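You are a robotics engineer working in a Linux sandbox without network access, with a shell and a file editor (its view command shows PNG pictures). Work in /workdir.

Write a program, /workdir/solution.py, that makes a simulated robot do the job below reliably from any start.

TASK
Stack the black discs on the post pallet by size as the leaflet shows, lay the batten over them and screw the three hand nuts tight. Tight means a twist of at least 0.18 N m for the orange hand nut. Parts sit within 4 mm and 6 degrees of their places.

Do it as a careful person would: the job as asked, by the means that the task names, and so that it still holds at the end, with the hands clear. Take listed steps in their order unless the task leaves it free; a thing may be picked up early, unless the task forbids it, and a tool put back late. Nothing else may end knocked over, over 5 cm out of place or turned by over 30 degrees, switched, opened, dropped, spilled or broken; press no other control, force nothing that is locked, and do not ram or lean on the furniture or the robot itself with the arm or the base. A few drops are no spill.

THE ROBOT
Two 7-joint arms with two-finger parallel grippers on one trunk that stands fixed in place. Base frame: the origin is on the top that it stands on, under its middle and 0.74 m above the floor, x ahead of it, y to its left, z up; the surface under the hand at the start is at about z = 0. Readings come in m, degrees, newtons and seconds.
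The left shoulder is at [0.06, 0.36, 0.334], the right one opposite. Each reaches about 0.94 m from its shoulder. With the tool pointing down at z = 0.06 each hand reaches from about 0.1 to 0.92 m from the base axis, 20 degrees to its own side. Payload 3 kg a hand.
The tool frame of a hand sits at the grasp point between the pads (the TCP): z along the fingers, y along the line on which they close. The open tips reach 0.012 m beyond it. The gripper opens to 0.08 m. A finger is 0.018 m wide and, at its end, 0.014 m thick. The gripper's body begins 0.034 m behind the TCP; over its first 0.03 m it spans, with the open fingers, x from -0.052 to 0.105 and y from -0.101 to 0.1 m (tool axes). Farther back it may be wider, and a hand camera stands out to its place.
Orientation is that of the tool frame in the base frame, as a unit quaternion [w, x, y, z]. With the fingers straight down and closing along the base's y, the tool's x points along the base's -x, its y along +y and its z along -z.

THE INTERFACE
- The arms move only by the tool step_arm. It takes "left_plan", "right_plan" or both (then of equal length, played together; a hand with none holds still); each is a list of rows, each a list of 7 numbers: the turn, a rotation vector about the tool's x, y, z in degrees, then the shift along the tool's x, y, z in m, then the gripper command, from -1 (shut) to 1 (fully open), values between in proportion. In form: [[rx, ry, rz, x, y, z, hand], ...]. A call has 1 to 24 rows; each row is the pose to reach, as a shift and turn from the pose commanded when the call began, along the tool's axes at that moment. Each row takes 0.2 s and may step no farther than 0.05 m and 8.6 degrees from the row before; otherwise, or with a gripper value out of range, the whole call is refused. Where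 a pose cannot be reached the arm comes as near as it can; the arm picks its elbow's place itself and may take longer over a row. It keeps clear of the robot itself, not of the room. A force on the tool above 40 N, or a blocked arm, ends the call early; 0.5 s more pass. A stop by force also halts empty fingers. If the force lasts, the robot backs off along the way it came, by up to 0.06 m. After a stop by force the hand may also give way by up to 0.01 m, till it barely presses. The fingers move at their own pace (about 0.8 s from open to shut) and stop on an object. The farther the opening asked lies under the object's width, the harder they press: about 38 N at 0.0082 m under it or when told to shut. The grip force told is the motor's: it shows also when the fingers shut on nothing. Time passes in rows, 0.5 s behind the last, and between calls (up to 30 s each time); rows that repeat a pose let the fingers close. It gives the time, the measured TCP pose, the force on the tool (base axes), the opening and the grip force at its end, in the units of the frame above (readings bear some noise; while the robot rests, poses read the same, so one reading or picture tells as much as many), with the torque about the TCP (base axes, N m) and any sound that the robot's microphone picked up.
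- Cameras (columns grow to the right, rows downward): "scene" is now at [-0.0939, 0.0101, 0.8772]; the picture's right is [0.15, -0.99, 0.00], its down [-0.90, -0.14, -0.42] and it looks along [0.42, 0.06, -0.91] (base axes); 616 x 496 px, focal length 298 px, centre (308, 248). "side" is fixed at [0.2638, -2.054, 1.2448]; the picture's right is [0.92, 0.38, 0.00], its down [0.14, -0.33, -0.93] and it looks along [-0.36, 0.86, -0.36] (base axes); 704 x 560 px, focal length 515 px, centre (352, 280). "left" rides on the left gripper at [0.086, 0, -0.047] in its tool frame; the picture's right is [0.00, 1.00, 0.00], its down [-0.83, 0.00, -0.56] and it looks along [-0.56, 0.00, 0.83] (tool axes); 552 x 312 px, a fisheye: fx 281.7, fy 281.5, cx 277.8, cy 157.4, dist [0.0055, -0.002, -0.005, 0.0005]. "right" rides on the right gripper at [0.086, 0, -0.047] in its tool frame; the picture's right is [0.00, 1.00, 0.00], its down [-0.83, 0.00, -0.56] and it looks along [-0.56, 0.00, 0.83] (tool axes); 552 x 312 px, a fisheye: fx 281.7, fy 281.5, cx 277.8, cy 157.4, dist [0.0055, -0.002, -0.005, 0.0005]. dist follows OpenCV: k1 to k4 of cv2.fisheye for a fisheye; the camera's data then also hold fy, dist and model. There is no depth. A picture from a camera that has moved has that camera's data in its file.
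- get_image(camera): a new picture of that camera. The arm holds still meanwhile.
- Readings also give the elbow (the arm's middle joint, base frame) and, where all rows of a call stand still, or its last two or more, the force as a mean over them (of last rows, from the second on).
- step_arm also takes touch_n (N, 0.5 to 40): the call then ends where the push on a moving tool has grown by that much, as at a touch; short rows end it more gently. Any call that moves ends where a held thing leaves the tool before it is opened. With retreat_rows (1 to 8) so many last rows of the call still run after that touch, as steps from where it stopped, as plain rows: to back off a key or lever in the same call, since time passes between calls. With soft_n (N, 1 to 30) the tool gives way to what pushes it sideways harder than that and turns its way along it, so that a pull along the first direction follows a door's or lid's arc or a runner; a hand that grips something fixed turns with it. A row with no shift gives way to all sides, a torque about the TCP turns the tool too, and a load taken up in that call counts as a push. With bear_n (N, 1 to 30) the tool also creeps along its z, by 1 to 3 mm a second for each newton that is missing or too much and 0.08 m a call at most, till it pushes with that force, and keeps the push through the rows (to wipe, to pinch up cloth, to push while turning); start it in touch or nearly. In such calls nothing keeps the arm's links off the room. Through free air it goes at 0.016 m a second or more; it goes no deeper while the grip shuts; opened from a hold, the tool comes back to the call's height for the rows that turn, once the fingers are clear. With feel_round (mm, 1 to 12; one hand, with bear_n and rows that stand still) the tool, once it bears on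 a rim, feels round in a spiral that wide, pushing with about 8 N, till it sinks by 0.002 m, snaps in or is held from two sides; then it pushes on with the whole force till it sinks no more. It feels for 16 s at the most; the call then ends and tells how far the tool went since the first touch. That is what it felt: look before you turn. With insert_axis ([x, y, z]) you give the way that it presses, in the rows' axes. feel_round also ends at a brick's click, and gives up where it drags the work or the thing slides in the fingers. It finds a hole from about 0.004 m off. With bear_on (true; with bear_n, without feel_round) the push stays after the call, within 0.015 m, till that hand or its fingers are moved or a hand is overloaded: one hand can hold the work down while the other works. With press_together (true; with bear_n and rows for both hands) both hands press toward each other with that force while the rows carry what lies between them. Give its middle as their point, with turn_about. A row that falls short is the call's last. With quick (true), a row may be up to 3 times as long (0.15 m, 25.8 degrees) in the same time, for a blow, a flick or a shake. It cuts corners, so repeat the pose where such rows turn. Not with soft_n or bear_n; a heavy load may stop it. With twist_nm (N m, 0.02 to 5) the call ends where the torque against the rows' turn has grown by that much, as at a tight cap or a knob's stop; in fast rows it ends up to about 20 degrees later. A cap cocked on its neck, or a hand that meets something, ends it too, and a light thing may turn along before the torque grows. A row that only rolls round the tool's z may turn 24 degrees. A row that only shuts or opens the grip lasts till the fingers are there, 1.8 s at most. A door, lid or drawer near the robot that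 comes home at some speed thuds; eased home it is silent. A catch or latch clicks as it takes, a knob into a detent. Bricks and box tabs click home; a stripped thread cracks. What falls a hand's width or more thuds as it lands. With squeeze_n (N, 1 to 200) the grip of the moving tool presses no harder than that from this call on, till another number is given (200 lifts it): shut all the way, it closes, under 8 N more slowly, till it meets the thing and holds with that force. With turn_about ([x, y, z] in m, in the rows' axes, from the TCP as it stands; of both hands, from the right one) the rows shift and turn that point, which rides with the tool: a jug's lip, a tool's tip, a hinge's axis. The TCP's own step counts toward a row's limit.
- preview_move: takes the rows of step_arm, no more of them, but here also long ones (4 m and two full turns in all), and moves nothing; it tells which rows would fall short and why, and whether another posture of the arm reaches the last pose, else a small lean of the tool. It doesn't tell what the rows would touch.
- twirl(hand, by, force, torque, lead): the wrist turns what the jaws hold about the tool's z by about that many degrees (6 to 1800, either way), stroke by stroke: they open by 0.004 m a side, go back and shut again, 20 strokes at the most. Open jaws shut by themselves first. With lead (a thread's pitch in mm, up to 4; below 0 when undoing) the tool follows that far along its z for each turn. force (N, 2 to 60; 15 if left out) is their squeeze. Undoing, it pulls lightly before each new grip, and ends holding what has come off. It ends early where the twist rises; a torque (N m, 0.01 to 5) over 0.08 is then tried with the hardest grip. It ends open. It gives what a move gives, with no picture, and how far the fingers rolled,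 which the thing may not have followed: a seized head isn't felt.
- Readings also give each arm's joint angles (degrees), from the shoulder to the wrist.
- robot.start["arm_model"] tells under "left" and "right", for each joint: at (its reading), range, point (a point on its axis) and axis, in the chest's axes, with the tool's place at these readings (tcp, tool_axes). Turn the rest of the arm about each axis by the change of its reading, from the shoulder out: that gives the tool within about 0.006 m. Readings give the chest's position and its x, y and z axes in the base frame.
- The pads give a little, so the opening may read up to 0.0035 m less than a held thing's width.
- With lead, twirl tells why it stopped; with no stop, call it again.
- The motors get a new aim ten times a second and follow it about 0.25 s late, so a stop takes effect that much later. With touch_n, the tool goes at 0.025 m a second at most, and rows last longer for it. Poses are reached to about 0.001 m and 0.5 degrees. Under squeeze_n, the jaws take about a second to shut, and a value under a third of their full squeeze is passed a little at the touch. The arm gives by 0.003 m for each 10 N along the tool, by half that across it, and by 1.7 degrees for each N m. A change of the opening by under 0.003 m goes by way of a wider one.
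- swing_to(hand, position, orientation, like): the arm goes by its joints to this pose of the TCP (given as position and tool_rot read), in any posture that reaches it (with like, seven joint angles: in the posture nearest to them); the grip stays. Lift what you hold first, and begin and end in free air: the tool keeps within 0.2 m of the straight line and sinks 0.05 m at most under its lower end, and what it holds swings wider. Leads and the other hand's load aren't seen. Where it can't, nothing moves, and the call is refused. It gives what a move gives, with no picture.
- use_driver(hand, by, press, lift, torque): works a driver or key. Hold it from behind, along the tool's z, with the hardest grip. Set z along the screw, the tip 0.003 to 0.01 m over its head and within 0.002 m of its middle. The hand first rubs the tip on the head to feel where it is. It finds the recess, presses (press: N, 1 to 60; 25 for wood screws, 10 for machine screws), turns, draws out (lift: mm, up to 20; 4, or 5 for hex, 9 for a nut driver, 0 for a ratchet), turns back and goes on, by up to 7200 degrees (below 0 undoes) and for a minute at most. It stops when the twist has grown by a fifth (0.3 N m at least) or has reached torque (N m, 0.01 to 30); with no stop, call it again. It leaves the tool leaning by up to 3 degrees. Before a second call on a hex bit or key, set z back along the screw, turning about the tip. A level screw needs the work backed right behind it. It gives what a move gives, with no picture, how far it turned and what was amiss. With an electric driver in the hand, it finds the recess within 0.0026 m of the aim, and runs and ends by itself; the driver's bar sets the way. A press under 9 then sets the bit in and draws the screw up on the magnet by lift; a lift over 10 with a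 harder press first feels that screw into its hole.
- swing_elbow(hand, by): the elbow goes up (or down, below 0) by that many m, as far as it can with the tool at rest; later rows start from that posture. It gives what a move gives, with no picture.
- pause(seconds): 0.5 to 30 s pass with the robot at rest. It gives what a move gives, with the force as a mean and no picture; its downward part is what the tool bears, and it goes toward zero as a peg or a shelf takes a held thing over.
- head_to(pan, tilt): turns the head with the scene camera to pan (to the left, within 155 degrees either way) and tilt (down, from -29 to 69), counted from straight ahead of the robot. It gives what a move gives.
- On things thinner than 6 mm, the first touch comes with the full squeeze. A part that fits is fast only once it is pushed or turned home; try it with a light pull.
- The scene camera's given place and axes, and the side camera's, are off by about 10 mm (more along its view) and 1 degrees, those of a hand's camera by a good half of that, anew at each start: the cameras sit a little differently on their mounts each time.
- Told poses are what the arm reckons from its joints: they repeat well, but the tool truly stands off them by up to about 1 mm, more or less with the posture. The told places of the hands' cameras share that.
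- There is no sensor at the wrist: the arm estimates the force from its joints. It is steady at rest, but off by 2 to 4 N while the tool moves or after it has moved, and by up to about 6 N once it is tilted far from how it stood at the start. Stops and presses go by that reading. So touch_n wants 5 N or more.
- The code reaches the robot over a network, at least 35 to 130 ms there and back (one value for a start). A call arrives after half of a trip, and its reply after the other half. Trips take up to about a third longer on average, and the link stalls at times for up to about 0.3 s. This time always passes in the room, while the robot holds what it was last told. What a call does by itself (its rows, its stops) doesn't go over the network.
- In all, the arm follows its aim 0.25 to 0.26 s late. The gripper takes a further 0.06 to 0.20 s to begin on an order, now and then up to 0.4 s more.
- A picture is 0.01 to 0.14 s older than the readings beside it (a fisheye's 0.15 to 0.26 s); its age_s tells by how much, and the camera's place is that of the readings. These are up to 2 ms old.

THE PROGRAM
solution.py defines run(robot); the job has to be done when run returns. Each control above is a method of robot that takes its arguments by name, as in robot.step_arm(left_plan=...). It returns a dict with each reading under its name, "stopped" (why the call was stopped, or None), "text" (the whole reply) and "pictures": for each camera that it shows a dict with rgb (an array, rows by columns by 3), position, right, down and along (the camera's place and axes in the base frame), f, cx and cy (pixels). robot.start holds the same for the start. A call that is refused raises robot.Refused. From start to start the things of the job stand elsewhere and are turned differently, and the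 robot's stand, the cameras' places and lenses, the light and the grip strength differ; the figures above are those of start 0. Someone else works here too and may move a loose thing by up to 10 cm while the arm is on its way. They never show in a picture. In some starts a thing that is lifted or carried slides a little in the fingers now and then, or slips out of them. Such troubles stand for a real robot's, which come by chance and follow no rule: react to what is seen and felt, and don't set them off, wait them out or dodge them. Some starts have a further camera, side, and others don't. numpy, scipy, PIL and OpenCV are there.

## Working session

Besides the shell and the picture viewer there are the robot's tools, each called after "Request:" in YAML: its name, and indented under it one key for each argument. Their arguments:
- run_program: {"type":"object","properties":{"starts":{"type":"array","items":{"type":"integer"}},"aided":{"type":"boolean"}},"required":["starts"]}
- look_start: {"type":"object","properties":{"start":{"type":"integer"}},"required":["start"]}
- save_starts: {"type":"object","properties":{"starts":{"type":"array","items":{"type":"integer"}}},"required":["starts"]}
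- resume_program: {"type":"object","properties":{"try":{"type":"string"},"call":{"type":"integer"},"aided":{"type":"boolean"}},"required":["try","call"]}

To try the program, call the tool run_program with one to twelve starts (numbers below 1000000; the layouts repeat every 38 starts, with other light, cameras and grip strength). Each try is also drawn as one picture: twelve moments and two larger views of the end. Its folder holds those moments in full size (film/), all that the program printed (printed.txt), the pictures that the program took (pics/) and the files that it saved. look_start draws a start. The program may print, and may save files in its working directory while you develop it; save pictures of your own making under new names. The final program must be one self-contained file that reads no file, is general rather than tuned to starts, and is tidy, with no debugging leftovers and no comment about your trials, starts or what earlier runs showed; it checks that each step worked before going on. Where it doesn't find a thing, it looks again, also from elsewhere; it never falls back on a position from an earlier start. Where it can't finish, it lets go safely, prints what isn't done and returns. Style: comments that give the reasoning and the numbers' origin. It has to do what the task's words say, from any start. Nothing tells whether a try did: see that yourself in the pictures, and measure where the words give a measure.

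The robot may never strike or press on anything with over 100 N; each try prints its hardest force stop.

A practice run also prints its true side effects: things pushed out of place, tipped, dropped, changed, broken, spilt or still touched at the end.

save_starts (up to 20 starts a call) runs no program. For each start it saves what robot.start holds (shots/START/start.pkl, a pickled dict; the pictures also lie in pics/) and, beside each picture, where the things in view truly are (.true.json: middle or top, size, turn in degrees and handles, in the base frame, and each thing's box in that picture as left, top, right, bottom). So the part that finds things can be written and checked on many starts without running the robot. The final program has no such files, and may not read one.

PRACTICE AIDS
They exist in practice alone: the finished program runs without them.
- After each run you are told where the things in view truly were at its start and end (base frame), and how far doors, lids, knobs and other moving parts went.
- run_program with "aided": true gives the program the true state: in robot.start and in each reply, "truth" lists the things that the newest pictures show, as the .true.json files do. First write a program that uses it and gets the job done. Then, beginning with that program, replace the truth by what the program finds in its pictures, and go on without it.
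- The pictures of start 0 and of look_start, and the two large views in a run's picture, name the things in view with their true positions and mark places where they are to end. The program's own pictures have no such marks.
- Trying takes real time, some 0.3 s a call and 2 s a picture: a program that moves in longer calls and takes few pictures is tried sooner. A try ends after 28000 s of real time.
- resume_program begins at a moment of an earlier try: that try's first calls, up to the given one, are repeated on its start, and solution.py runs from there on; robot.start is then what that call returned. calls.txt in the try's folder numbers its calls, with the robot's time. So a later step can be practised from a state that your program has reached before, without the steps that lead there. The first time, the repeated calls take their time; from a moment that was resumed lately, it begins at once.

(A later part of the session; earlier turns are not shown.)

View /workdir/v/m0.png

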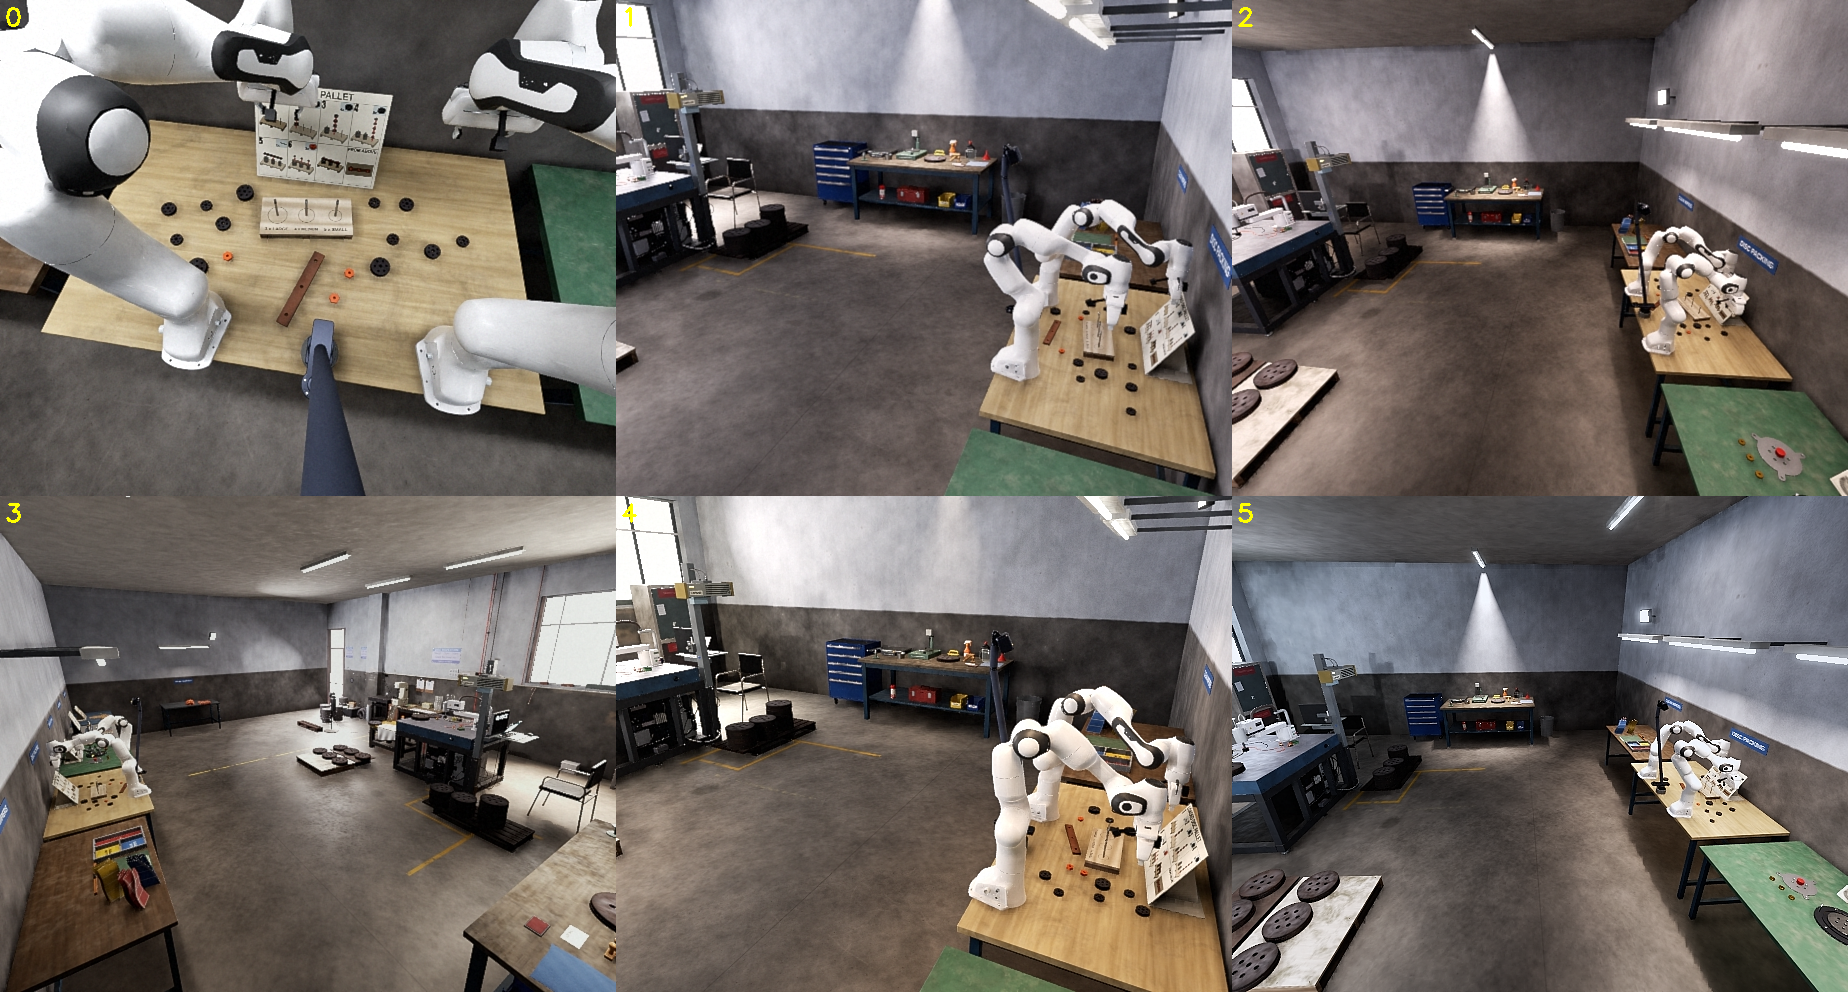

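```bash
cd /workdir; cat > /tmp/m.py <<'E'
import pickle, json, numpy as np, cv2, glob
from collections import Counter
np.set_printoptions(suppress=True)
for s in range(38):
    d=pickle.load(open(f'shots/{s}/start.pkl','rb'))
    T={}
    for f in glob.glob(f'shots/{s}/pics/*.true.json'):
        for x in json.load(open(f))['things']: T[(x['name'],tuple(x['centre']))]=x
    t=list(T.values())
    c=Counter(x['name'] for x in t)
    p=[x for x in t if x['name']=='post pallet']
    b=[x for x in t if x['name']=='clamp batten']
    print(s,[(x['centre'],x['size'],x['yaw']) for x in p],[(x['centre'][:2],x['size'],x['yaw']) for x in b],[c[k] for k in ('large black disc','medium black disc','small black disc','orange hand nut')],[k for k in c if k not in('large black disc','medium black disc','small black disc','orange hand nut','post pallet','clamp batten')], d.get('head pan, tilt'))
    print('    ',[(k,np.round(v['position'],2).tolist(),v['f'],v['rgb'].shape[:2]) for k,v in d['pictures'].items()])
    print('    ',d['left_position'],d['left_tool_rot'],d['right_position'],d['right_tool_rot'],d['chest position'],d['arm_model']['left']['point'][0],d['arm_model']['right']['point'][0])
E
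python3 /tmp/m.py
```

```text
0 [([0.418, 0.099, 0.062], [0.3, 0.14, 0.124], -82.0)] [([0.182, 0.078], [0.25, 0.036, 0.012], -19.0)] [3, 4, 5, 2] [] [8.7, 65.1]
     [('scene', [-0.09, 0.01, 0.88], 297.8, (496, 616)), ('right', [0.42, -0.3, 0.4], 281.7, (312, 552)), ('left', [0.48, 0.19, 0.35], 281.7, (312, 552)), ('side', [0.26, -2.05, 1.24], 515.3, (560, 704))]
     [0.57, 0.1933, 0.3032] [0.0, -0.001, 1.0, 0.0] [0.5059, -0.2987, 0.353] [0.0, -0.001, 1.0, 0.0] [-0.0001, 0.0002, 0.334] [0.06, 0.36, 0.0] [0.06, -0.36, 0.0]
1 [([0.365, -0.002, 0.062], [0.3, 0.14, 0.124], -85.0)] [([0.139, 0.005], [0.25, 0.036, 0.012], 84.0)] [3, 3, 5, 3] [] None
     [('scene', [0.31, -2.15, 1.32], 455.4, (496, 616)), ('right', [0.31, -0.38, 0.39], 281.7, (312, 552)), ('left', [0.58, 0.05, 0.34], 281.7, (312, 552)), ('side', [-1.0, -2.82, 1.32], 390.9, (560, 704))]
     [0.6619, 0.0472, 0.292] [-0.001, 0.0, 1.0, 0.0] [0.3953, -0.3754, 0.3436] [0.0, 0.0, 1.0, 0.0] [-0.0001, -0.0, 0.3342] [0.06, 0.36, 0.0] [0.06, -0.36, 0.0]
2 [([0.417, 0.097, 0.062], [0.3, 0.14, 0.124], -76.0)] [([0.158, 0.166], [0.25, 0.036, 0.012], 48.0)] [3, 3, 5, 2] ['leaflet'] None
     [('scene', [-0.69, -2.08, 1.54], 291.8, (496, 616)), ('right', [0.4, -0.29, 0.33], 281.7, (312, 552)), ('left', [0.56, 0.13, 0.32], 281.7, (312, 552)), ('side', [0.3, 3.35, 1.55], 302.7, (560, 704))]
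     [0.6437, 0.1302, 0.2697] [0.0, 0.0, 1.0, 0.0] [0.4846, -0.2891, 0.2861] [0.0, 0.0, 1.0, 0.0] [-0.0, 0.0, 0.3339] [0.06, 0.36, 0.0] [0.06, -0.36, 0.0]
3 [([0.38, 0.1, 0.062], [0.3, 0.14, 0.124], -90.0)] [([0.145, 0.111], [0.25, 0.036, 0.012], -107.0)] [2, 3, 5, 1] ['leaflet'] None
     [('scene', [0.18, 3.91, 1.51], 314.1, (496, 616)), ('right', [0.39, -0.26, 0.36], 281.7, (312, 552)), ('left', [0.57, 0.12, 0.41], 281.7, (312, 552)), ('side', [-1.47, -2.46, 1.43], 332.2, (560, 704))]
     [0.6547, 0.1219, 0.3622] [0.0, 0.001, 1.0, 0.0] [0.4795, -0.2617, 0.3094] [0.002, -0.001, 1.0, 0.0] [0.0, 0.0, 0.3339] [0.06, 0.36, 0.0] [0.06, -0.36, 0.0]
4 [([0.376, 0.121, 0.062], [0.3, 0.14, 0.124], -90.0)] [([0.227, 0.167], [0.25, 0.036, 0.012], -73.0)] [3, 4, 5, 2] [] None
     [('scene', [0.39, -1.84, 1.18], 456.6, (496, 616)), ('right', [0.41, -0.25, 0.3], 281.7, (312, 552)), ('left', [0.51, 0.15, 0.34], 281.7, (312, 552)), ('side', [-0.75, -2.94, 1.24], 448.4, (560, 704))]
     [0.5983, 0.1516, 0.2922] [0.0, 0.0, 1.0, 0.0] [0.5002, -0.2515, 0.2551] [0.0, 0.0, 1.0, 0.0] [-0.0, -0.0, 0.334] [0.06, 0.36, 0.0] [0.06, -0.36, 0.0]
5 [([0.456, -0.022, 0.062], [0.3, 0.14, 0.124], -88.0)] [([0.275, 0.03], [0.25, 0.036, 0.012], -103.0)] [2, 4, 5, 2] ['leaflet'] None
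     [('scene', [-1.42, -2.5, 1.59], 289.2, (496, 616)), ('right', [0.3, -0.4, 0.32], 281.7, (312, 552)), ('left', [0.52, 0.03, 0.32], 281.7, (312, 552)), ('side', [-0.09, 3.54, 1.59], 298.5, (560, 704))]
     [0.604, 0.035, 0.2684] [0.0, -0.001, 1.0, 0.0] [0.3852, -0.3974, 0.2757] [0.0, 0.0, 1.0, 0.0] [0.0002, -0.0002, 0.3339] [0.06, 0.36, 0.0] [0.06, -0.36, 0.0]
6 [([0.42, 0.095, 0.062], [0.3, 0.14, 0.124], -109.0)] [([0.146, 0.175], [0.25, 0.036, 0.012], 45.0)] [3, 4, 5, 2] [] [9.0, 64.5]
     [('scene', [-0.09, 0.01, 0.88], 309.5, (496, 616)), ('right', [0.33, -0.31, 0.31], 281.7, (312, 552)), ('left', [0.54, 0.19, 0.36], 281.7, (312, 552))]
     [0.6235, 0.19, 0.3095] [0.0, -0.001, 1.0, 0.0] [0.4173, -0.3113, 0.2669] [0.0, 0.0, 1.0, 0.0] [0.0, 0.0, 0.3341] [0.06, 0.36, 0.0] [0.06, -0.36, 0.0]
7 [([0.395, 0.137, 0.062], [0.3, 0.14, 0.124], -88.0)] [([0.209, 0.146], [0.25, 0.036, 0.012], -88.0)] [3, 4, 5, 2] [] [18.3, 62.1]
     [('scene', [-0.09, 0.02, 0.88], 230.5, (496, 616)), ('right', [0.37, -0.26, 0.35], 281.7, (312, 552)), ('left', [0.54, 0.29, 0.4], 281.7, (312, 552))]
     [0.6224, 0.2906, 0.3506] [0.0, 0.0, 1.0, 0.0] [0.4585, -0.257, 0.3042] [0.0, -0.001, 1.0, 0.0] [-0.0001, -0.0, 0.334] [0.06, 0.36, 0.0] [0.06, -0.36, 0.0]
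8 [([0.423, 0.092, 0.062], [0.3, 0.14, 0.124], -89.0)] [([0.154, 0.152], [0.25, 0.036, 0.012], -167.0)] [3, 4, 5, 2] [] None
     [('scene', [-0.8, 4.06, 1.24], 269.6, (496, 616)), ('right', [0.48, -0.25, 0.33], 281.7, (312, 552)), ('left', [0.51, 0.2, 0.39], 281.7, (312, 552)), ('side', [0.34, -1.4, 1.24], 389.7, (560, 704))]
     [0.594, 0.2026, 0.3449] [-0.001, 0.0, 1.0, 0.0] [0.5683, -0.2535, 0.2865] [0.0, 0.0, 1.0, 0.0] [0.0001, 0.0, 0.334] [0.06, 0.36, 0.0] [0.06, -0.36, 0.0]
9 [([0.382, 0.073, 0.062], [0.3, 0.14, 0.124], 59.0)] [([0.139, 0.131], [0.25, 0.036, 0.012], 82.0)] [3, 4, 5, 2] [] [12.5, 65.0]
     [('scene', [-0.09, 0.01, 0.88], 278.1, (496, 616)), ('right', [0.52, -0.34, 0.39], 281.7, (312, 552)), ('left', [0.47, 0.08, 0.36], 281.7, (312, 552)), ('side', [0.26, -2.04, 1.18], 504.1, (560, 704))]
     [0.5548, 0.0763, 0.3124] [0.0, 0.0, 1.0, 0.0] [0.6034, -0.3426, 0.343] [-0.001, 0.0, 1.0, 0.0] [0.0002, -0.0, 0.334] [0.06, 0.36, 0.0] [0.06, -0.36, 0.0]
10 [([0.402, -0.179, 0.062], [0.3, 0.14, 0.124], -88.0)] [([0.26, -0.226], [0.25, 0.036, 0.012], -92.0)] [3, 4, 5, 2] [] None
     [('scene', [-1.74, -3.46, 1.38], 376.6, (496, 616)), ('right', [0.25, -0.43, 0.36], 281.7, (312, 552)), ('left', [0.47, -0.06, 0.39], 281.7, (312, 552)), ('side', [-1.8, -2.72, 1.25], 319.0, (560, 704))]
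     [0.5562, -0.064, 0.3431] [0.0, -0.001, 1.0, 0.0] [0.3389, -0.4295, 0.3117] [0.0, -0.002, 1.0, 0.0] [-0.0001, 0.0, 0.3339] [0.06, 0.36, 0.0] [0.06, -0.36, 0.0]
11 [([0.364, 0.013, 0.062], [0.3, 0.14, 0.124], -96.0)] [([0.208, 0.11], [0.25, 0.036, 0.012], 92.0)] [3, 4, 5, 2] [] [5.3, 64.2]
     [('scene', [-0.09, 0.01, 0.88], 249.9, (496, 616)), ('right', [0.36, -0.5, 0.37], 281.7, (312, 552)), ('left', [0.47, 0.05, 0.39], 281.7, (312, 552)), ('side', [-0.37, -2.47, 1.4], 434.5, (560, 704))]
     [0.5577, 0.0468, 0.3411] [0.0, 0.0, 1.0, 0.0] [0.4499, -0.4986, 0.3275] [0.0, 0.0, 1.0, 0.0] [0.0, -0.0002, 0.334] [0.06, 0.36, 0.0] [0.06, -0.36, 0.0]
12 [([0.28, 0.2, 0.062], [0.3, 0.14, 0.124], -90.0)] [([0.031, 0.198], [0.25, 0.036, 0.012], -10.0)] [2, 4, 4, 2] ['leaflet'] [24.5, 67.1]
     [('scene', [-0.1, 0.03, 0.87], 242.2, (496, 616)), ('right', [0.49, -0.07, 0.37], 281.7, (312, 552)), ('left', [0.5, 0.33, 0.38], 281.7, (312, 552))]
     [0.5887, 0.3334, 0.3342] [0.0, 0.0, 1.0, 0.0] [0.5763, -0.0681, 0.322] [0.0, 0.0, 1.0, 0.0] [0.0, 0.0, 0.3337] [0.06, 0.36, 0.0] [0.06, -0.36, 0.0]
13 [([0.426, -0.187, 0.062], [0.3, 0.14, 0.124], -87.0)] [([0.178, -0.079], [0.25, 0.036, 0.012], -18.0)] [3, 4, 5, 2] [] None
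     [('scene', [-2.28, -2.74, 1.23], 283.7, (496, 616)), ('right', [0.32, -0.44, 0.32], 281.7, (312, 552)), ('left', [0.47, -0.08, 0.38], 281.7, (312, 552)), ('side', [0.46, 2.84, 1.23], 286.3, (560, 704))]
     [0.5542, -0.0802, 0.3279] [0.0, 0.0, 1.0, 0.001] [0.4067, -0.4411, 0.2744] [0.0, -0.001, 1.0, -0.001] [0.0001, -0.0001, 0.3339] [0.06, 0.36, 0.0] [0.06, -0.36, 0.0]
14 [([0.38, 0.003, 0.062], [0.3, 0.14, 0.124], -94.0)] [([0.242, 0.088], [0.25, 0.036, 0.012], -94.0)] [3, 4, 5, 2] [] [-1.1, 63.2]
     [('scene', [-0.09, -0.0, 0.88], 247.8, (496, 616)), ('right', [0.31, -0.34, 0.34], 281.7, (312, 552)), ('left', [0.53, 0.07, 0.32], 281.7, (312, 552))]
     [0.611, 0.0735, 0.2737] [0.0, -0.001, 1.0, 0.0] [0.3902, -0.3367, 0.2904] [0.0, -0.001, 1.0, 0.0] [-0.0001, -0.0, 0.3338] [0.06, 0.36, 0.0] [0.06, -0.36, 0.0]
15 [([0.424, 0.203, 0.062], [0.3, 0.14, 0.124], -104.0)] [([0.142, 0.181], [0.25, 0.036, 0.012], 170.0)] [2, 4, 5, 3] [] [21.2, 65.7]
     [('scene', [-0.1, 0.02, 0.88], 241.0, (496, 616)), ('right', [0.57, -0.14, 0.39], 281.7, (312, 552)), ('left', [0.48, 0.37, 0.4], 281.7, (312, 552))]
     [0.5608, 0.3695, 0.3529] [0.0, 0.0, 1.0, 0.0] [0.6549, -0.1434, 0.3458] [0.0, 0.0, 1.0, 0.0] [0.0002, -0.0, 0.334] [0.06, 0.36, 0.0] [0.06, -0.36, 0.0]
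16 [([0.396, 0.098, 0.062], [0.3, 0.14, 0.124], -91.0)] [([0.23, 0.115], [0.25, 0.036, 0.012], -68.0)] [3, 4, 5, 0] ['leaflet'] None
     [('scene', [0.24, -2.0, 1.53], 454.7, (496, 616)), ('right', [0.39, -0.29, 0.39], 281.7, (312, 552)), ('left', [0.55, 0.11, 0.37], 281.7, (312, 552)), ('side', [-1.14, -2.32, 1.45], 326.1, (560, 704))]
     [0.6315, 0.1113, 0.3242] [0.0, 0.0, 1.0, 0.0] [0.477, -0.2849, 0.3384] [0.0, -0.002, 1.0, 0.0] [0.0001, 0.0, 0.3341] [0.06, 0.36, 0.0] [0.06, -0.36, 0.0]
17 [([0.36, 0.144, 0.062], [0.3, 0.14, 0.124], -92.0)] [([0.185, 0.187], [0.25, 0.036, 0.012], 80.0)] [3, 4, 5, 2] [] [18.6, 63.5]
     [('scene', [-0.09, 0.02, 0.88], 314.5, (496, 616)), ('right', [0.48, -0.33, 0.38], 281.7, (312, 552)), ('left', [0.56, 0.23, 0.4], 281.7, (312, 552)), ('side', [0.54, -1.74, 1.39], 512.2, (560, 704))]
     [0.6413, 0.2279, 0.3522] [0.0, 0.0, 1.0, 0.0] [0.571, -0.3308, 0.3312] [0.0, -0.001, 1.0, 0.0] [0.0002, -0.0, 0.334] [0.06, 0.36, 0.0] [0.06, -0.36, 0.0]
18 [([0.373, 0.074, 0.062], [0.3, 0.14, 0.124], -85.0)] [([0.218, 0.154], [0.25, 0.036, 0.012], -90.0)] [3, 4, 5, 2] [] [18.3, 57.5]
     [('scene', [-0.09, 0.02, 0.89], 243.7, (496, 616)), ('right', [0.41, -0.32, 0.39], 281.7, (312, 552)), ('left', [0.46, 0.12, 0.36], 281.7, (312, 552)), ('side', [0.28, 3.84, 1.56], 349.7, (560, 704))]
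     [0.5433, 0.1205, 0.3171] [0.0, 0.0, 1.0, 0.0] [0.4931, -0.3151, 0.3434] [0.0, -0.001, 1.0, 0.0] [-0.0001, -0.0, 0.334] [0.06, 0.36, 0.0] [0.06, -0.36, 0.0]
19 [([0.423, 0.098, 0.062], [0.3, 0.14, 0.124], -73.0)] [([0.231, 0.138], [0.25, 0.036, 0.012], -88.0)] [3, 4, 5, 2] [] [15.6, 61.6]
     [('scene', [-0.09, 0.02, 0.88], 292.1, (496, 616)), ('right', [0.43, -0.36, 0.37], 281.7, (312, 552)), ('left', [0.41, 0.16, 0.37], 281.7, (312, 552)), ('side', [-0.01, -2.66, 1.58], 510.3, (560, 704))]
     [0.4963, 0.1653, 0.3269] [0.0, 0.0, 1.0, 0.0] [0.5207, -0.3588, 0.3278] [0.0, -0.001, 1.0, 0.0] [0.0, -0.0001, 0.3339] [0.06, 0.36, 0.0] [0.06, -0.36, 0.0]
20 [([0.423, 0.015, 0.062], [0.3, 0.14, 0.124], -91.0)] [([0.185, 0.017], [0.25, 0.036, 0.012], 63.0)] [3, 3, 5, 2] ['leaflet'] None
     [('scene', [0.07, 3.85, 1.41], 307.2, (496, 616)), ('right', [0.37, -0.4, 0.38], 281.7, (312, 552)), ('left', [0.44, 0.03, 0.34], 281.7, (312, 552)), ('side', [-1.43, -2.8, 1.41], 376.9, (560, 704))]
     [0.5235, 0.0322, 0.296] [0.0, 0.0, 1.0, 0.0] [0.4581, -0.3972, 0.3294] [-0.001, -0.002, 1.0, 0.0] [-0.0001, 0.0, 0.334] [0.06, 0.36, 0.0] [0.06, -0.36, 0.0]
21 [([0.43, 0.08, 0.062], [0.3, 0.14, 0.124], -91.0)] [([0.315, 0.087], [0.25, 0.036, 0.012], -87.0)] [2, 4, 5, 3] [] [11.5, 63.8]
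     [('scene', [-0.09, 0.01, 0.88], 280.7, (496, 616)), ('right', [0.49, -0.35, 0.41], 281.7, (312, 552)), ('left', [0.49, 0.17, 0.36], 281.7, (312, 552)), ('side', [-0.13, 3.62, 1.55], 302.0, (560, 704))]
     [0.5703, 0.1675, 0.3173] [0.001, 0.0, 1.0, 0.0] [0.5762, -0.351, 0.3639] [0.0, 0.0, 1.0, 0.0] [-0.0002, 0.0002, 0.3341] [0.06, 0.36, 0.0] [0.06, -0.36, 0.0]
22 [([0.401, 0.081, 0.062], [0.3, 0.14, 0.124], -101.0)] [([0.191, 0.18], [0.25, 0.036, 0.012], -78.0)] [2, 2, 5, 0] ['leaflet'] None
     [('scene', [0.28, 3.36, 1.48], 264.3, (496, 616)), ('right', [0.49, -0.36, 0.34], 281.7, (312, 552)), ('left', [0.5, 0.16, 0.31], 281.7, (312, 552)), ('side', [-4.32, -1.52, 1.49], 296.0, (560, 704))]
     [0.5912, 0.1583, 0.2632] [0.0, 0.0, 1.0, 0.0] [0.5799, -0.3577, 0.2972] [-0.001, 0.0, 1.0, 0.0] [-0.0001, 0.0, 0.3341] [0.06, 0.36, 0.0] [0.06, -0.36, 0.0]
23 [([0.364, 0.021, 0.062], [0.3, 0.14, 0.124], -80.0)] [([0.134, 0.044], [0.25, 0.036, 0.012], 119.0)] [3, 4, 5, 2] [] None
     [('scene', [-3.47, -2.24, 1.24], 289.3, (496, 616)), ('right', [0.38, -0.48, 0.34], 281.7, (312, 552)), ('left', [0.47, 0.05, 0.32], 281.7, (312, 552)), ('side', [0.45, 3.11, 1.24], 293.3, (560, 704))]
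     [0.5577, 0.0479, 0.2755] [0.0, -0.001, 1.0, 0.0] [0.4711, -0.4793, 0.2941] [0.0, 0.0, 1.0, 0.0] [0.0001, -0.0, 0.334] [0.06, 0.36, 0.0] [0.06, -0.36, 0.0]
24 [([0.33, 0.15, 0.062], [0.3, 0.14, 0.124], -90.0)] [([0.193, 0.2], [0.25, 0.036, 0.012], -82.0)] [2, 4, 5, 2] ['leaflet'] [16.8, 65.7]
     [('scene', [-0.1, 0.02, 0.88], 241.2, (496, 616)), ('right', [0.42, -0.25, 0.41], 281.7, (312, 552)), ('left', [0.52, 0.27, 0.4], 281.7, (312, 552))]
     [0.603, 0.2749, 0.352] [0.0, 0.0, 1.0, 0.0] [0.4999, -0.2538, 0.3589] [0.0, 0.0, 1.0, 0.0] [-0.0001, -0.0001, 0.3341] [0.06, 0.36, 0.0] [0.06, -0.36, 0.0]
25 [([0.38, 0.15, 0.062], [0.3, 0.14, 0.124], -90.0)] [([0.124, 0.195], [0.25, 0.036, 0.012], 176.0)] [3, 4, 5, 1] ['leaflet'] None
     [('scene', [0.46, 3.07, 1.6], 251.0, (496, 616)), ('right', [0.43, -0.25, 0.34], 281.7, (312, 552)), ('left', [0.44, 0.2, 0.37], 281.7, (312, 552)), ('side', [-3.06, 4.09, 1.6], 234.9, (560, 704))]
     [0.5241, 0.2023, 0.3224] [-0.001, 0.001, 1.0, 0.001] [0.5119, -0.2536, 0.2953] [-0.001, 0.002, 1.0, 0.0] [0.0001, 0.0, 0.334] [0.06, 0.36, 0.0] [0.06, -0.36, 0.0]
26 [([0.302, -0.084, 0.062], [0.3, 0.14, 0.124], -91.0)] [([0.156, -0.072], [0.25, 0.036, 0.012], -77.0)] [2, 3, 4, 2] ['leaflet'] None
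     [('scene', [-1.32, -2.94, 1.56], 351.1, (496, 616)), ('right', [0.25, -0.49, 0.39], 281.7, (312, 552)), ('left', [0.45, -0.08, 0.33], 281.7, (312, 552)), ('side', [-2.76, -2.97, 1.56], 372.6, (560, 704))]
     [0.5389, -0.0854, 0.2851] [0.0, -0.001, 1.0, 0.0] [0.3389, -0.4955, 0.3408] [0.0, -0.001, 1.0, 0.0] [0.0, -0.0, 0.334] [0.06, 0.36, 0.0] [0.06, -0.36, 0.0]
27 [([0.38, 0.1, 0.062], [0.3, 0.14, 0.124], -90.0)] [([0.124, 0.136], [0.25, 0.036, 0.012], 98.0)] [3, 4, 5, 2] [] None
     [('scene', [0.57, 3.09, 1.45], 265.1, (496, 616)), ('right', [0.39, -0.33, 0.4], 281.7, (312, 552)), ('left', [0.57, 0.21, 0.34], 281.7, (312, 552)), ('side', [-0.89, -2.6, 1.53], 403.8, (560, 704))]
     [0.657, 0.2141, 0.2909] [0.0, 0.0, 1.0, 0.0] [0.4758, -0.3325, 0.3557] [-0.001, 0.001, 1.0, 0.0] [0.0001, 0.0, 0.3339] [0.06, 0.36, 0.0] [0.06, -0.36, 0.0]
28 [([0.391, 0.132, 0.062], [0.3, 0.14, 0.124], -84.0)] [([0.227, 0.235], [0.25, 0.036, 0.012], -93.0)] [3, 4, 5, 2] [] [17.2, 65.3]
     [('scene', [-0.1, 0.02, 0.88], 315.4, (496, 616)), ('right', [0.51, -0.28, 0.38], 281.7, (312, 552)), ('left', [0.44, 0.19, 0.34], 281.7, (312, 552)), ('side', [0.52, -2.3, 1.33], 596.9, (560, 704))]
     [0.527, 0.1937, 0.2957] [0.0, 0.0, 1.0, 0.0] [0.5937, -0.276, 0.3296] [0.0, 0.0, 1.0, 0.0] [0.0002, 0.0001, 0.3342] [0.06, 0.36, 0.0] [0.06, -0.36, 0.0]
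29 [([0.385, 0.091, 0.062], [0.3, 0.14, 0.124], -90.0)] [([0.267, 0.143], [0.25, 0.036, 0.012], -88.0)] [2, 4, 5, 3] [] [18.4, 57.9]
     [('scene', [-0.09, 0.02, 0.89], 305.9, (496, 616)), ('right', [0.42, -0.23, 0.38], 281.7, (312, 552)), ('left', [0.5, 0.21, 0.31], 281.7, (312, 552))]
     [0.5843, 0.2094, 0.2645] [-0.001, -0.001, 1.0, 0.0] [0.5093, -0.228, 0.3358] [-0.001, 0.001, 1.0, 0.001] [-0.0, 0.0001, 0.3341] [0.06, 0.36, 0.0] [0.06, -0.36, 0.0]
30 [([0.425, 0.02, 0.062], [0.3, 0.14, 0.124], 81.0)] [([0.156, 0.143], [0.25, 0.036, 0.012], -166.0)] [3, 4, 5, 2] [] [-0.8, 62.4]
     [('scene', [-0.09, -0.0, 0.88], 234.8, (496, 616)), ('right', [0.37, -0.42, 0.41], 281.7, (312, 552)), ('left', [0.47, 0.04, 0.38], 281.7, (312, 552)), ('side', [0.59, -2.93, 1.53], 681.6, (560, 704))]
     [0.558, 0.0434, 0.3346] [0.0, 0.0, 1.0, 0.0] [0.4552, -0.4208, 0.3616] [0.0, 0.0, 1.0, 0.0] [0.0, -0.0, 0.3341] [0.06, 0.36, 0.0] [0.06, -0.36, 0.0]
31 [([0.413, 0.233, 0.062], [0.3, 0.14, 0.124], -99.0)] [([0.165, 0.174], [0.25, 0.036, 0.012], -144.0)] [2, 4, 5, 3] [] [24.5, 64.7]
     [('scene', [-0.1, 0.03, 0.88], 237.3, (496, 616)), ('right', [0.52, -0.1, 0.38], 281.7, (312, 552)), ('left', [0.49, 0.34, 0.3], 281.7, (312, 552))]
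     [0.5783, 0.3417, 0.2547] [0.0, 0.0, 1.0, 0.0] [0.6073, -0.0985, 0.3355] [0.0, 0.0, 1.0, 0.0] [0.0001, 0.0001, 0.3339] [0.06, 0.36, 0.0] [0.06, -0.36, 0.0]
32 [([0.405, -0.108, 0.062], [0.3, 0.14, 0.124], -85.0)] [([0.23, -0.031], [0.25, 0.036, 0.012], -82.0)] [2, 4, 5, 2] ['leaflet'] None
     [('scene', [-2.08, -3.38, 1.39], 363.3, (496, 616)), ('right', [0.32, -0.53, 0.41], 281.7, (312, 552)), ('left', [0.47, -0.09, 0.41], 281.7, (312, 552)), ('side', [0.67, 3.35, 1.32], 355.6, (560, 704))]
     [0.5602, -0.0847, 0.3622] [0.0, -0.001, 1.0, 0.0] [0.4074, -0.5239, 0.3633] [-0.002, -0.001, 1.0, 0.0] [-0.0, 0.0001, 0.334] [0.06, 0.36, 0.0] [0.06, -0.36, 0.0]
33 [([0.367, 0.035, 0.062], [0.3, 0.14, 0.124], -91.0)] [([0.201, 0.063], [0.25, 0.036, 0.012], -116.0)] [3, 4, 5, 2] [] [8.9, 67.5]
     [('scene', [-0.1, 0.01, 0.87], 264.5, (496, 616)), ('right', [0.46, -0.38, 0.32], 281.7, (312, 552)), ('left', [0.51, 0.12, 0.36], 281.7, (312, 552)), ('side', [-0.16, -2.36, 1.21], 433.9, (560, 704))]
     [0.599, 0.1199, 0.315] [0.0, 0.0, 1.0, 0.0] [0.5478, -0.3805, 0.2739] [0.0, 0.0, 1.0, 0.0] [0.0001, 0.0, 0.334] [0.06, 0.36, 0.0] [0.06, -0.36, 0.0]
34 [([0.38, 0.2, 0.062], [0.3, 0.14, 0.124], -90.0)] [([0.25, 0.172], [0.25, 0.036, 0.012], 97.0)] [2, 4, 5, 3] [] [12.3, 64.6]
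     [('scene', [-0.09, 0.01, 0.88], 260.8, (496, 616)), ('right', [0.5, -0.25, 0.33], 281.7, (312, 552)), ('left', [0.49, 0.27, 0.35], 281.7, (312, 552)), ('side', [0.56, -3.53, 1.59], 754.5, (560, 704))]
     [0.5764, 0.2722, 0.303] [0.0, -0.001, 1.0, 0.0] [0.5898, -0.2482, 0.2868] [0.0, 0.0, 1.0, 0.0] [0.0, -0.0001, 0.3341] [0.06, 0.36, 0.0] [0.06, -0.36, 0.0]
35 [([0.362, 0.005, 0.062], [0.3, 0.14, 0.124], -91.0)] [([0.154, 0.03], [0.25, 0.036, 0.012], 70.0)] [3, 4, 5, 2] [] [8.4, 64.5]
     [('scene', [-0.09, 0.01, 0.88], 276.4, (496, 616)), ('right', [0.34, -0.37, 0.34], 281.7, (312, 552)), ('left', [0.49, 0.01, 0.4], 281.7, (312, 552))]
     [0.5793, 0.0102, 0.3542] [0.0, -0.001, 1.0, 0.001] [0.4201, -0.369, 0.2961] [-0.001, -0.001, 1.0, -0.002] [0.0, -0.0001, 0.334] [0.06, 0.36, 0.0] [0.06, -0.36, 0.0]
36 [([0.393, 0.219, 0.062], [0.3, 0.14, 0.124], -96.0)] [([0.224, 0.17], [0.25, 0.036, 0.012], -114.0)] [3, 4, 4, 1] ['leaflet'] None
     [('scene', [0.45, 3.27, 1.48], 258.3, (496, 616)), ('right', [0.52, -0.13, 0.32], 281.7, (312, 552)), ('left', [0.41, 0.36, 0.38], 281.7, (312, 552)), ('side', [-3.49, -1.93, 1.48], 334.0, (560, 704))]
     [0.4961, 0.3615, 0.3318] [0.0, 0.0, 1.0, 0.0] [0.6062, -0.1314, 0.2722] [0.0, 0.0, 1.0, 0.0] [0.0, 0.0002, 0.3339] [0.06, 0.36, 0.0] [0.06, -0.36, 0.0]
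37 [([0.371, 0.21, 0.062], [0.3, 0.14, 0.124], -95.0)] [([0.243, 0.225], [0.25, 0.036, 0.012], -92.0)] [3, 4, 5, 2] [] [15.2, 64.2]
     [('scene', [-0.09, 0.02, 0.88], 276.2, (496, 616)), ('right', [0.56, -0.19, 0.33], 281.7, (312, 552)), ('left', [0.41, 0.23, 0.31], 281.7, (312, 552)), ('side', [0.02, 4.12, 1.52], 362.3, (560, 704))]
     [0.4973, 0.2312, 0.2671] [0.0, 0.001, 1.0, 0.0] [0.6479, -0.1842, 0.28] [0.0, 0.0, 1.0, 0.0] [0.0, -0.0, 0.3341] [0.06, 0.36, 0.0] [0.06, -0.36, 0.0]
```

```bash
cd /workdir; cat > /tmp/m.py <<'E'
import pickle, json, numpy as np, cv2, glob
from PIL import Image
# top-down maps of the layouts
S=380
tiles=[]
allp=[]
for s in range(38):
    T={}
    for f in glob.glob(f'shots/{s}/pics/*.true.json'):
        for x in json.load(open(f))['things']: T[(x['name'],tuple(x['centre']))]=x
    im=np.full((int(1.05*200),int(1.6*200),3),255,np.uint8)
    def P(x,y): return (int((0.9-y)*200),int((0.85-x)*200))
    for b in (0.36,-0.36): cv2.circle(im,P(0.06,b),18,(150,150,150),1)
    for x in T.values():
        c=x['centre']; col={'post pallet':(150,120,50),'clamp batten':(150,50,20),'orange hand nut':(255,100,0),'leaflet':(0,0,255)}.get(x['name'],(0,0,0))
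        if 'disc' in x['name'] or 'nut' in x['name']:
            cv2.circle(im,P(*c[:2]),int(x['size'][0]*100),col,-1); allp.append((s,x['name'],c))
        else:
            a=np.radians(x['yaw']);u=np.array([np.cos(a),np.sin(a)]);v=np.array([-u[1],u[0]])
            pts=[P(*(np.array(c[:2])+i*u*x['size'][0]/2+j*v*x['size'][1]/2)) for i,j in((1,1),(1,-1),(-1,-1),(-1,1))]
            cv2.polylines(im,[np.array(pts)],True,col,1)
            if x['name']=='leaflet': print(s,x)
    cv2.putText(im,str(s),(5,20),0,0.6,(255,0,0),2); cv2.rectangle(im,(0,0),(319,209),(0,0,0))
    tiles.append(im)
while len(tiles)<42: tiles.append(tiles[0]*0)
Image.fromarray(np.vstack([np.hstack(tiles[i:i+6]) for i in range(0,42,6)])).save('v/maps.png')
a=np.array([p[2] for p in allp]); print(a.min(0),a.max(0))
ims=[]
for s in (6,9,12,30,21,15):
    d=pickle.load(open(f'shots/{s}/start.pkl','rb'))
    im=d['pictures']['scene']['rgb'].copy(); cv2.putText(im,str(s),(5,25),0,0.8,(255,255,0),2); ims.append(im)
Image.fromarray(np.vstack([np.hstack(ims[:3]),np.hstack(ims[3:])])).save(f'v/m.png')
E
python3 /tmp/m.py
```

```text
2 {'name': 'leaflet', 'centre': [0.673, 0.12, 0.133], 'size': [0.42, 0.193, 0.265], 'yaw': -90.0, 'tilt': 0, 'foot_top_z': [0.0, 0.265], 'box': [10, 51, 535, 297]}
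3 {'name': 'leaflet', 'centre': [0.659, 0.065, 0.133], 'size': [0.42, 0.193, 0.265], 'yaw': -89.0, 'tilt': 0, 'foot_top_z': [0.0, 0.265], 'box': [13, -2, 477, 203]}
5 {'name': 'leaflet', 'centre': [0.661, -0.002, 0.133], 'size': [0.42, 0.193, 0.265], 'yaw': -90.0, 'tilt': 0, 'foot_top_z': [0.0, 0.265], 'box': [-2, 60, 511, 329]}
12 {'name': 'leaflet', 'centre': [0.552, 0.142, 0.133], 'size': [0.42, 0.193, 0.265], 'yaw': -90.0, 'tilt': 0, 'foot_top_z': [0.0, 0.265], 'box': [-40, -50, 311, 187]}
16 {'name': 'leaflet', 'centre': [0.635, 0.017, 0.133], 'size': [0.42, 0.193, 0.265], 'yaw': -89.0, 'tilt': 0, 'foot_top_z': [0.0, 0.265], 'box': [-21, -7, 435, 246]}
20 {'name': 'leaflet', 'centre': [0.643, 0.048, 0.133], 'size': [0.42, 0.193, 0.265], 'yaw': -88.0, 'tilt': 0, 'foot_top_z': [0.0, 0.265], 'box': [89, 87, 510, 332]}
22 {'name': 'leaflet', 'centre': [0.671, 0.117, 0.133], 'size': [0.42, 0.193, 0.265], 'yaw': -90.0, 'tilt': 0, 'foot_top_z': [0.0, 0.265], 'box': [-2, 69, 486, 348]}
24 {'name': 'leaflet', 'centre': [0.612, 0.164, 0.133], 'size': [0.42, 0.193, 0.265], 'yaw': -91.0, 'tilt': 0, 'foot_top_z': [0.0, 0.265], 'box': [-19, -16, 406, 222]}
25 {'name': 'leaflet', 'centre': [0.659, 0.234, 0.133], 'size': [0.42, 0.193, 0.265], 'yaw': -89.0, 'tilt': 0, 'foot_top_z': [0.0, 0.265], 'box': [101, 87, 497, 316]}
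26 {'name': 'leaflet', 'centre': [0.546, -0.135, 0.133], 'size': [0.42, 0.193, 0.265], 'yaw': -87.0, 'tilt': 0, 'foot_top_z': [0.0, 0.265], 'box': [-11, 13, 510, 276]}
32 {'name': 'leaflet', 'centre': [0.643, -0.106, 0.133], 'size': [0.42, 0.193, 0.265], 'yaw': -90.0, 'tilt': 0, 'foot_top_z': [0.0, 0.265], 'box': [65, 56, 465, 266]}
36 {'name': 'leaflet', 'centre': [0.653, 0.209, 0.133], 'size': [0.42, 0.193, 0.265], 'yaw': -89.0, 'tilt': 0, 'foot_top_z': [0.0, 0.265], 'box': [17, 91, 339, 318]}
[ 0.01  -0.666  0.006] [0.654 0.685 0.01 ]
```

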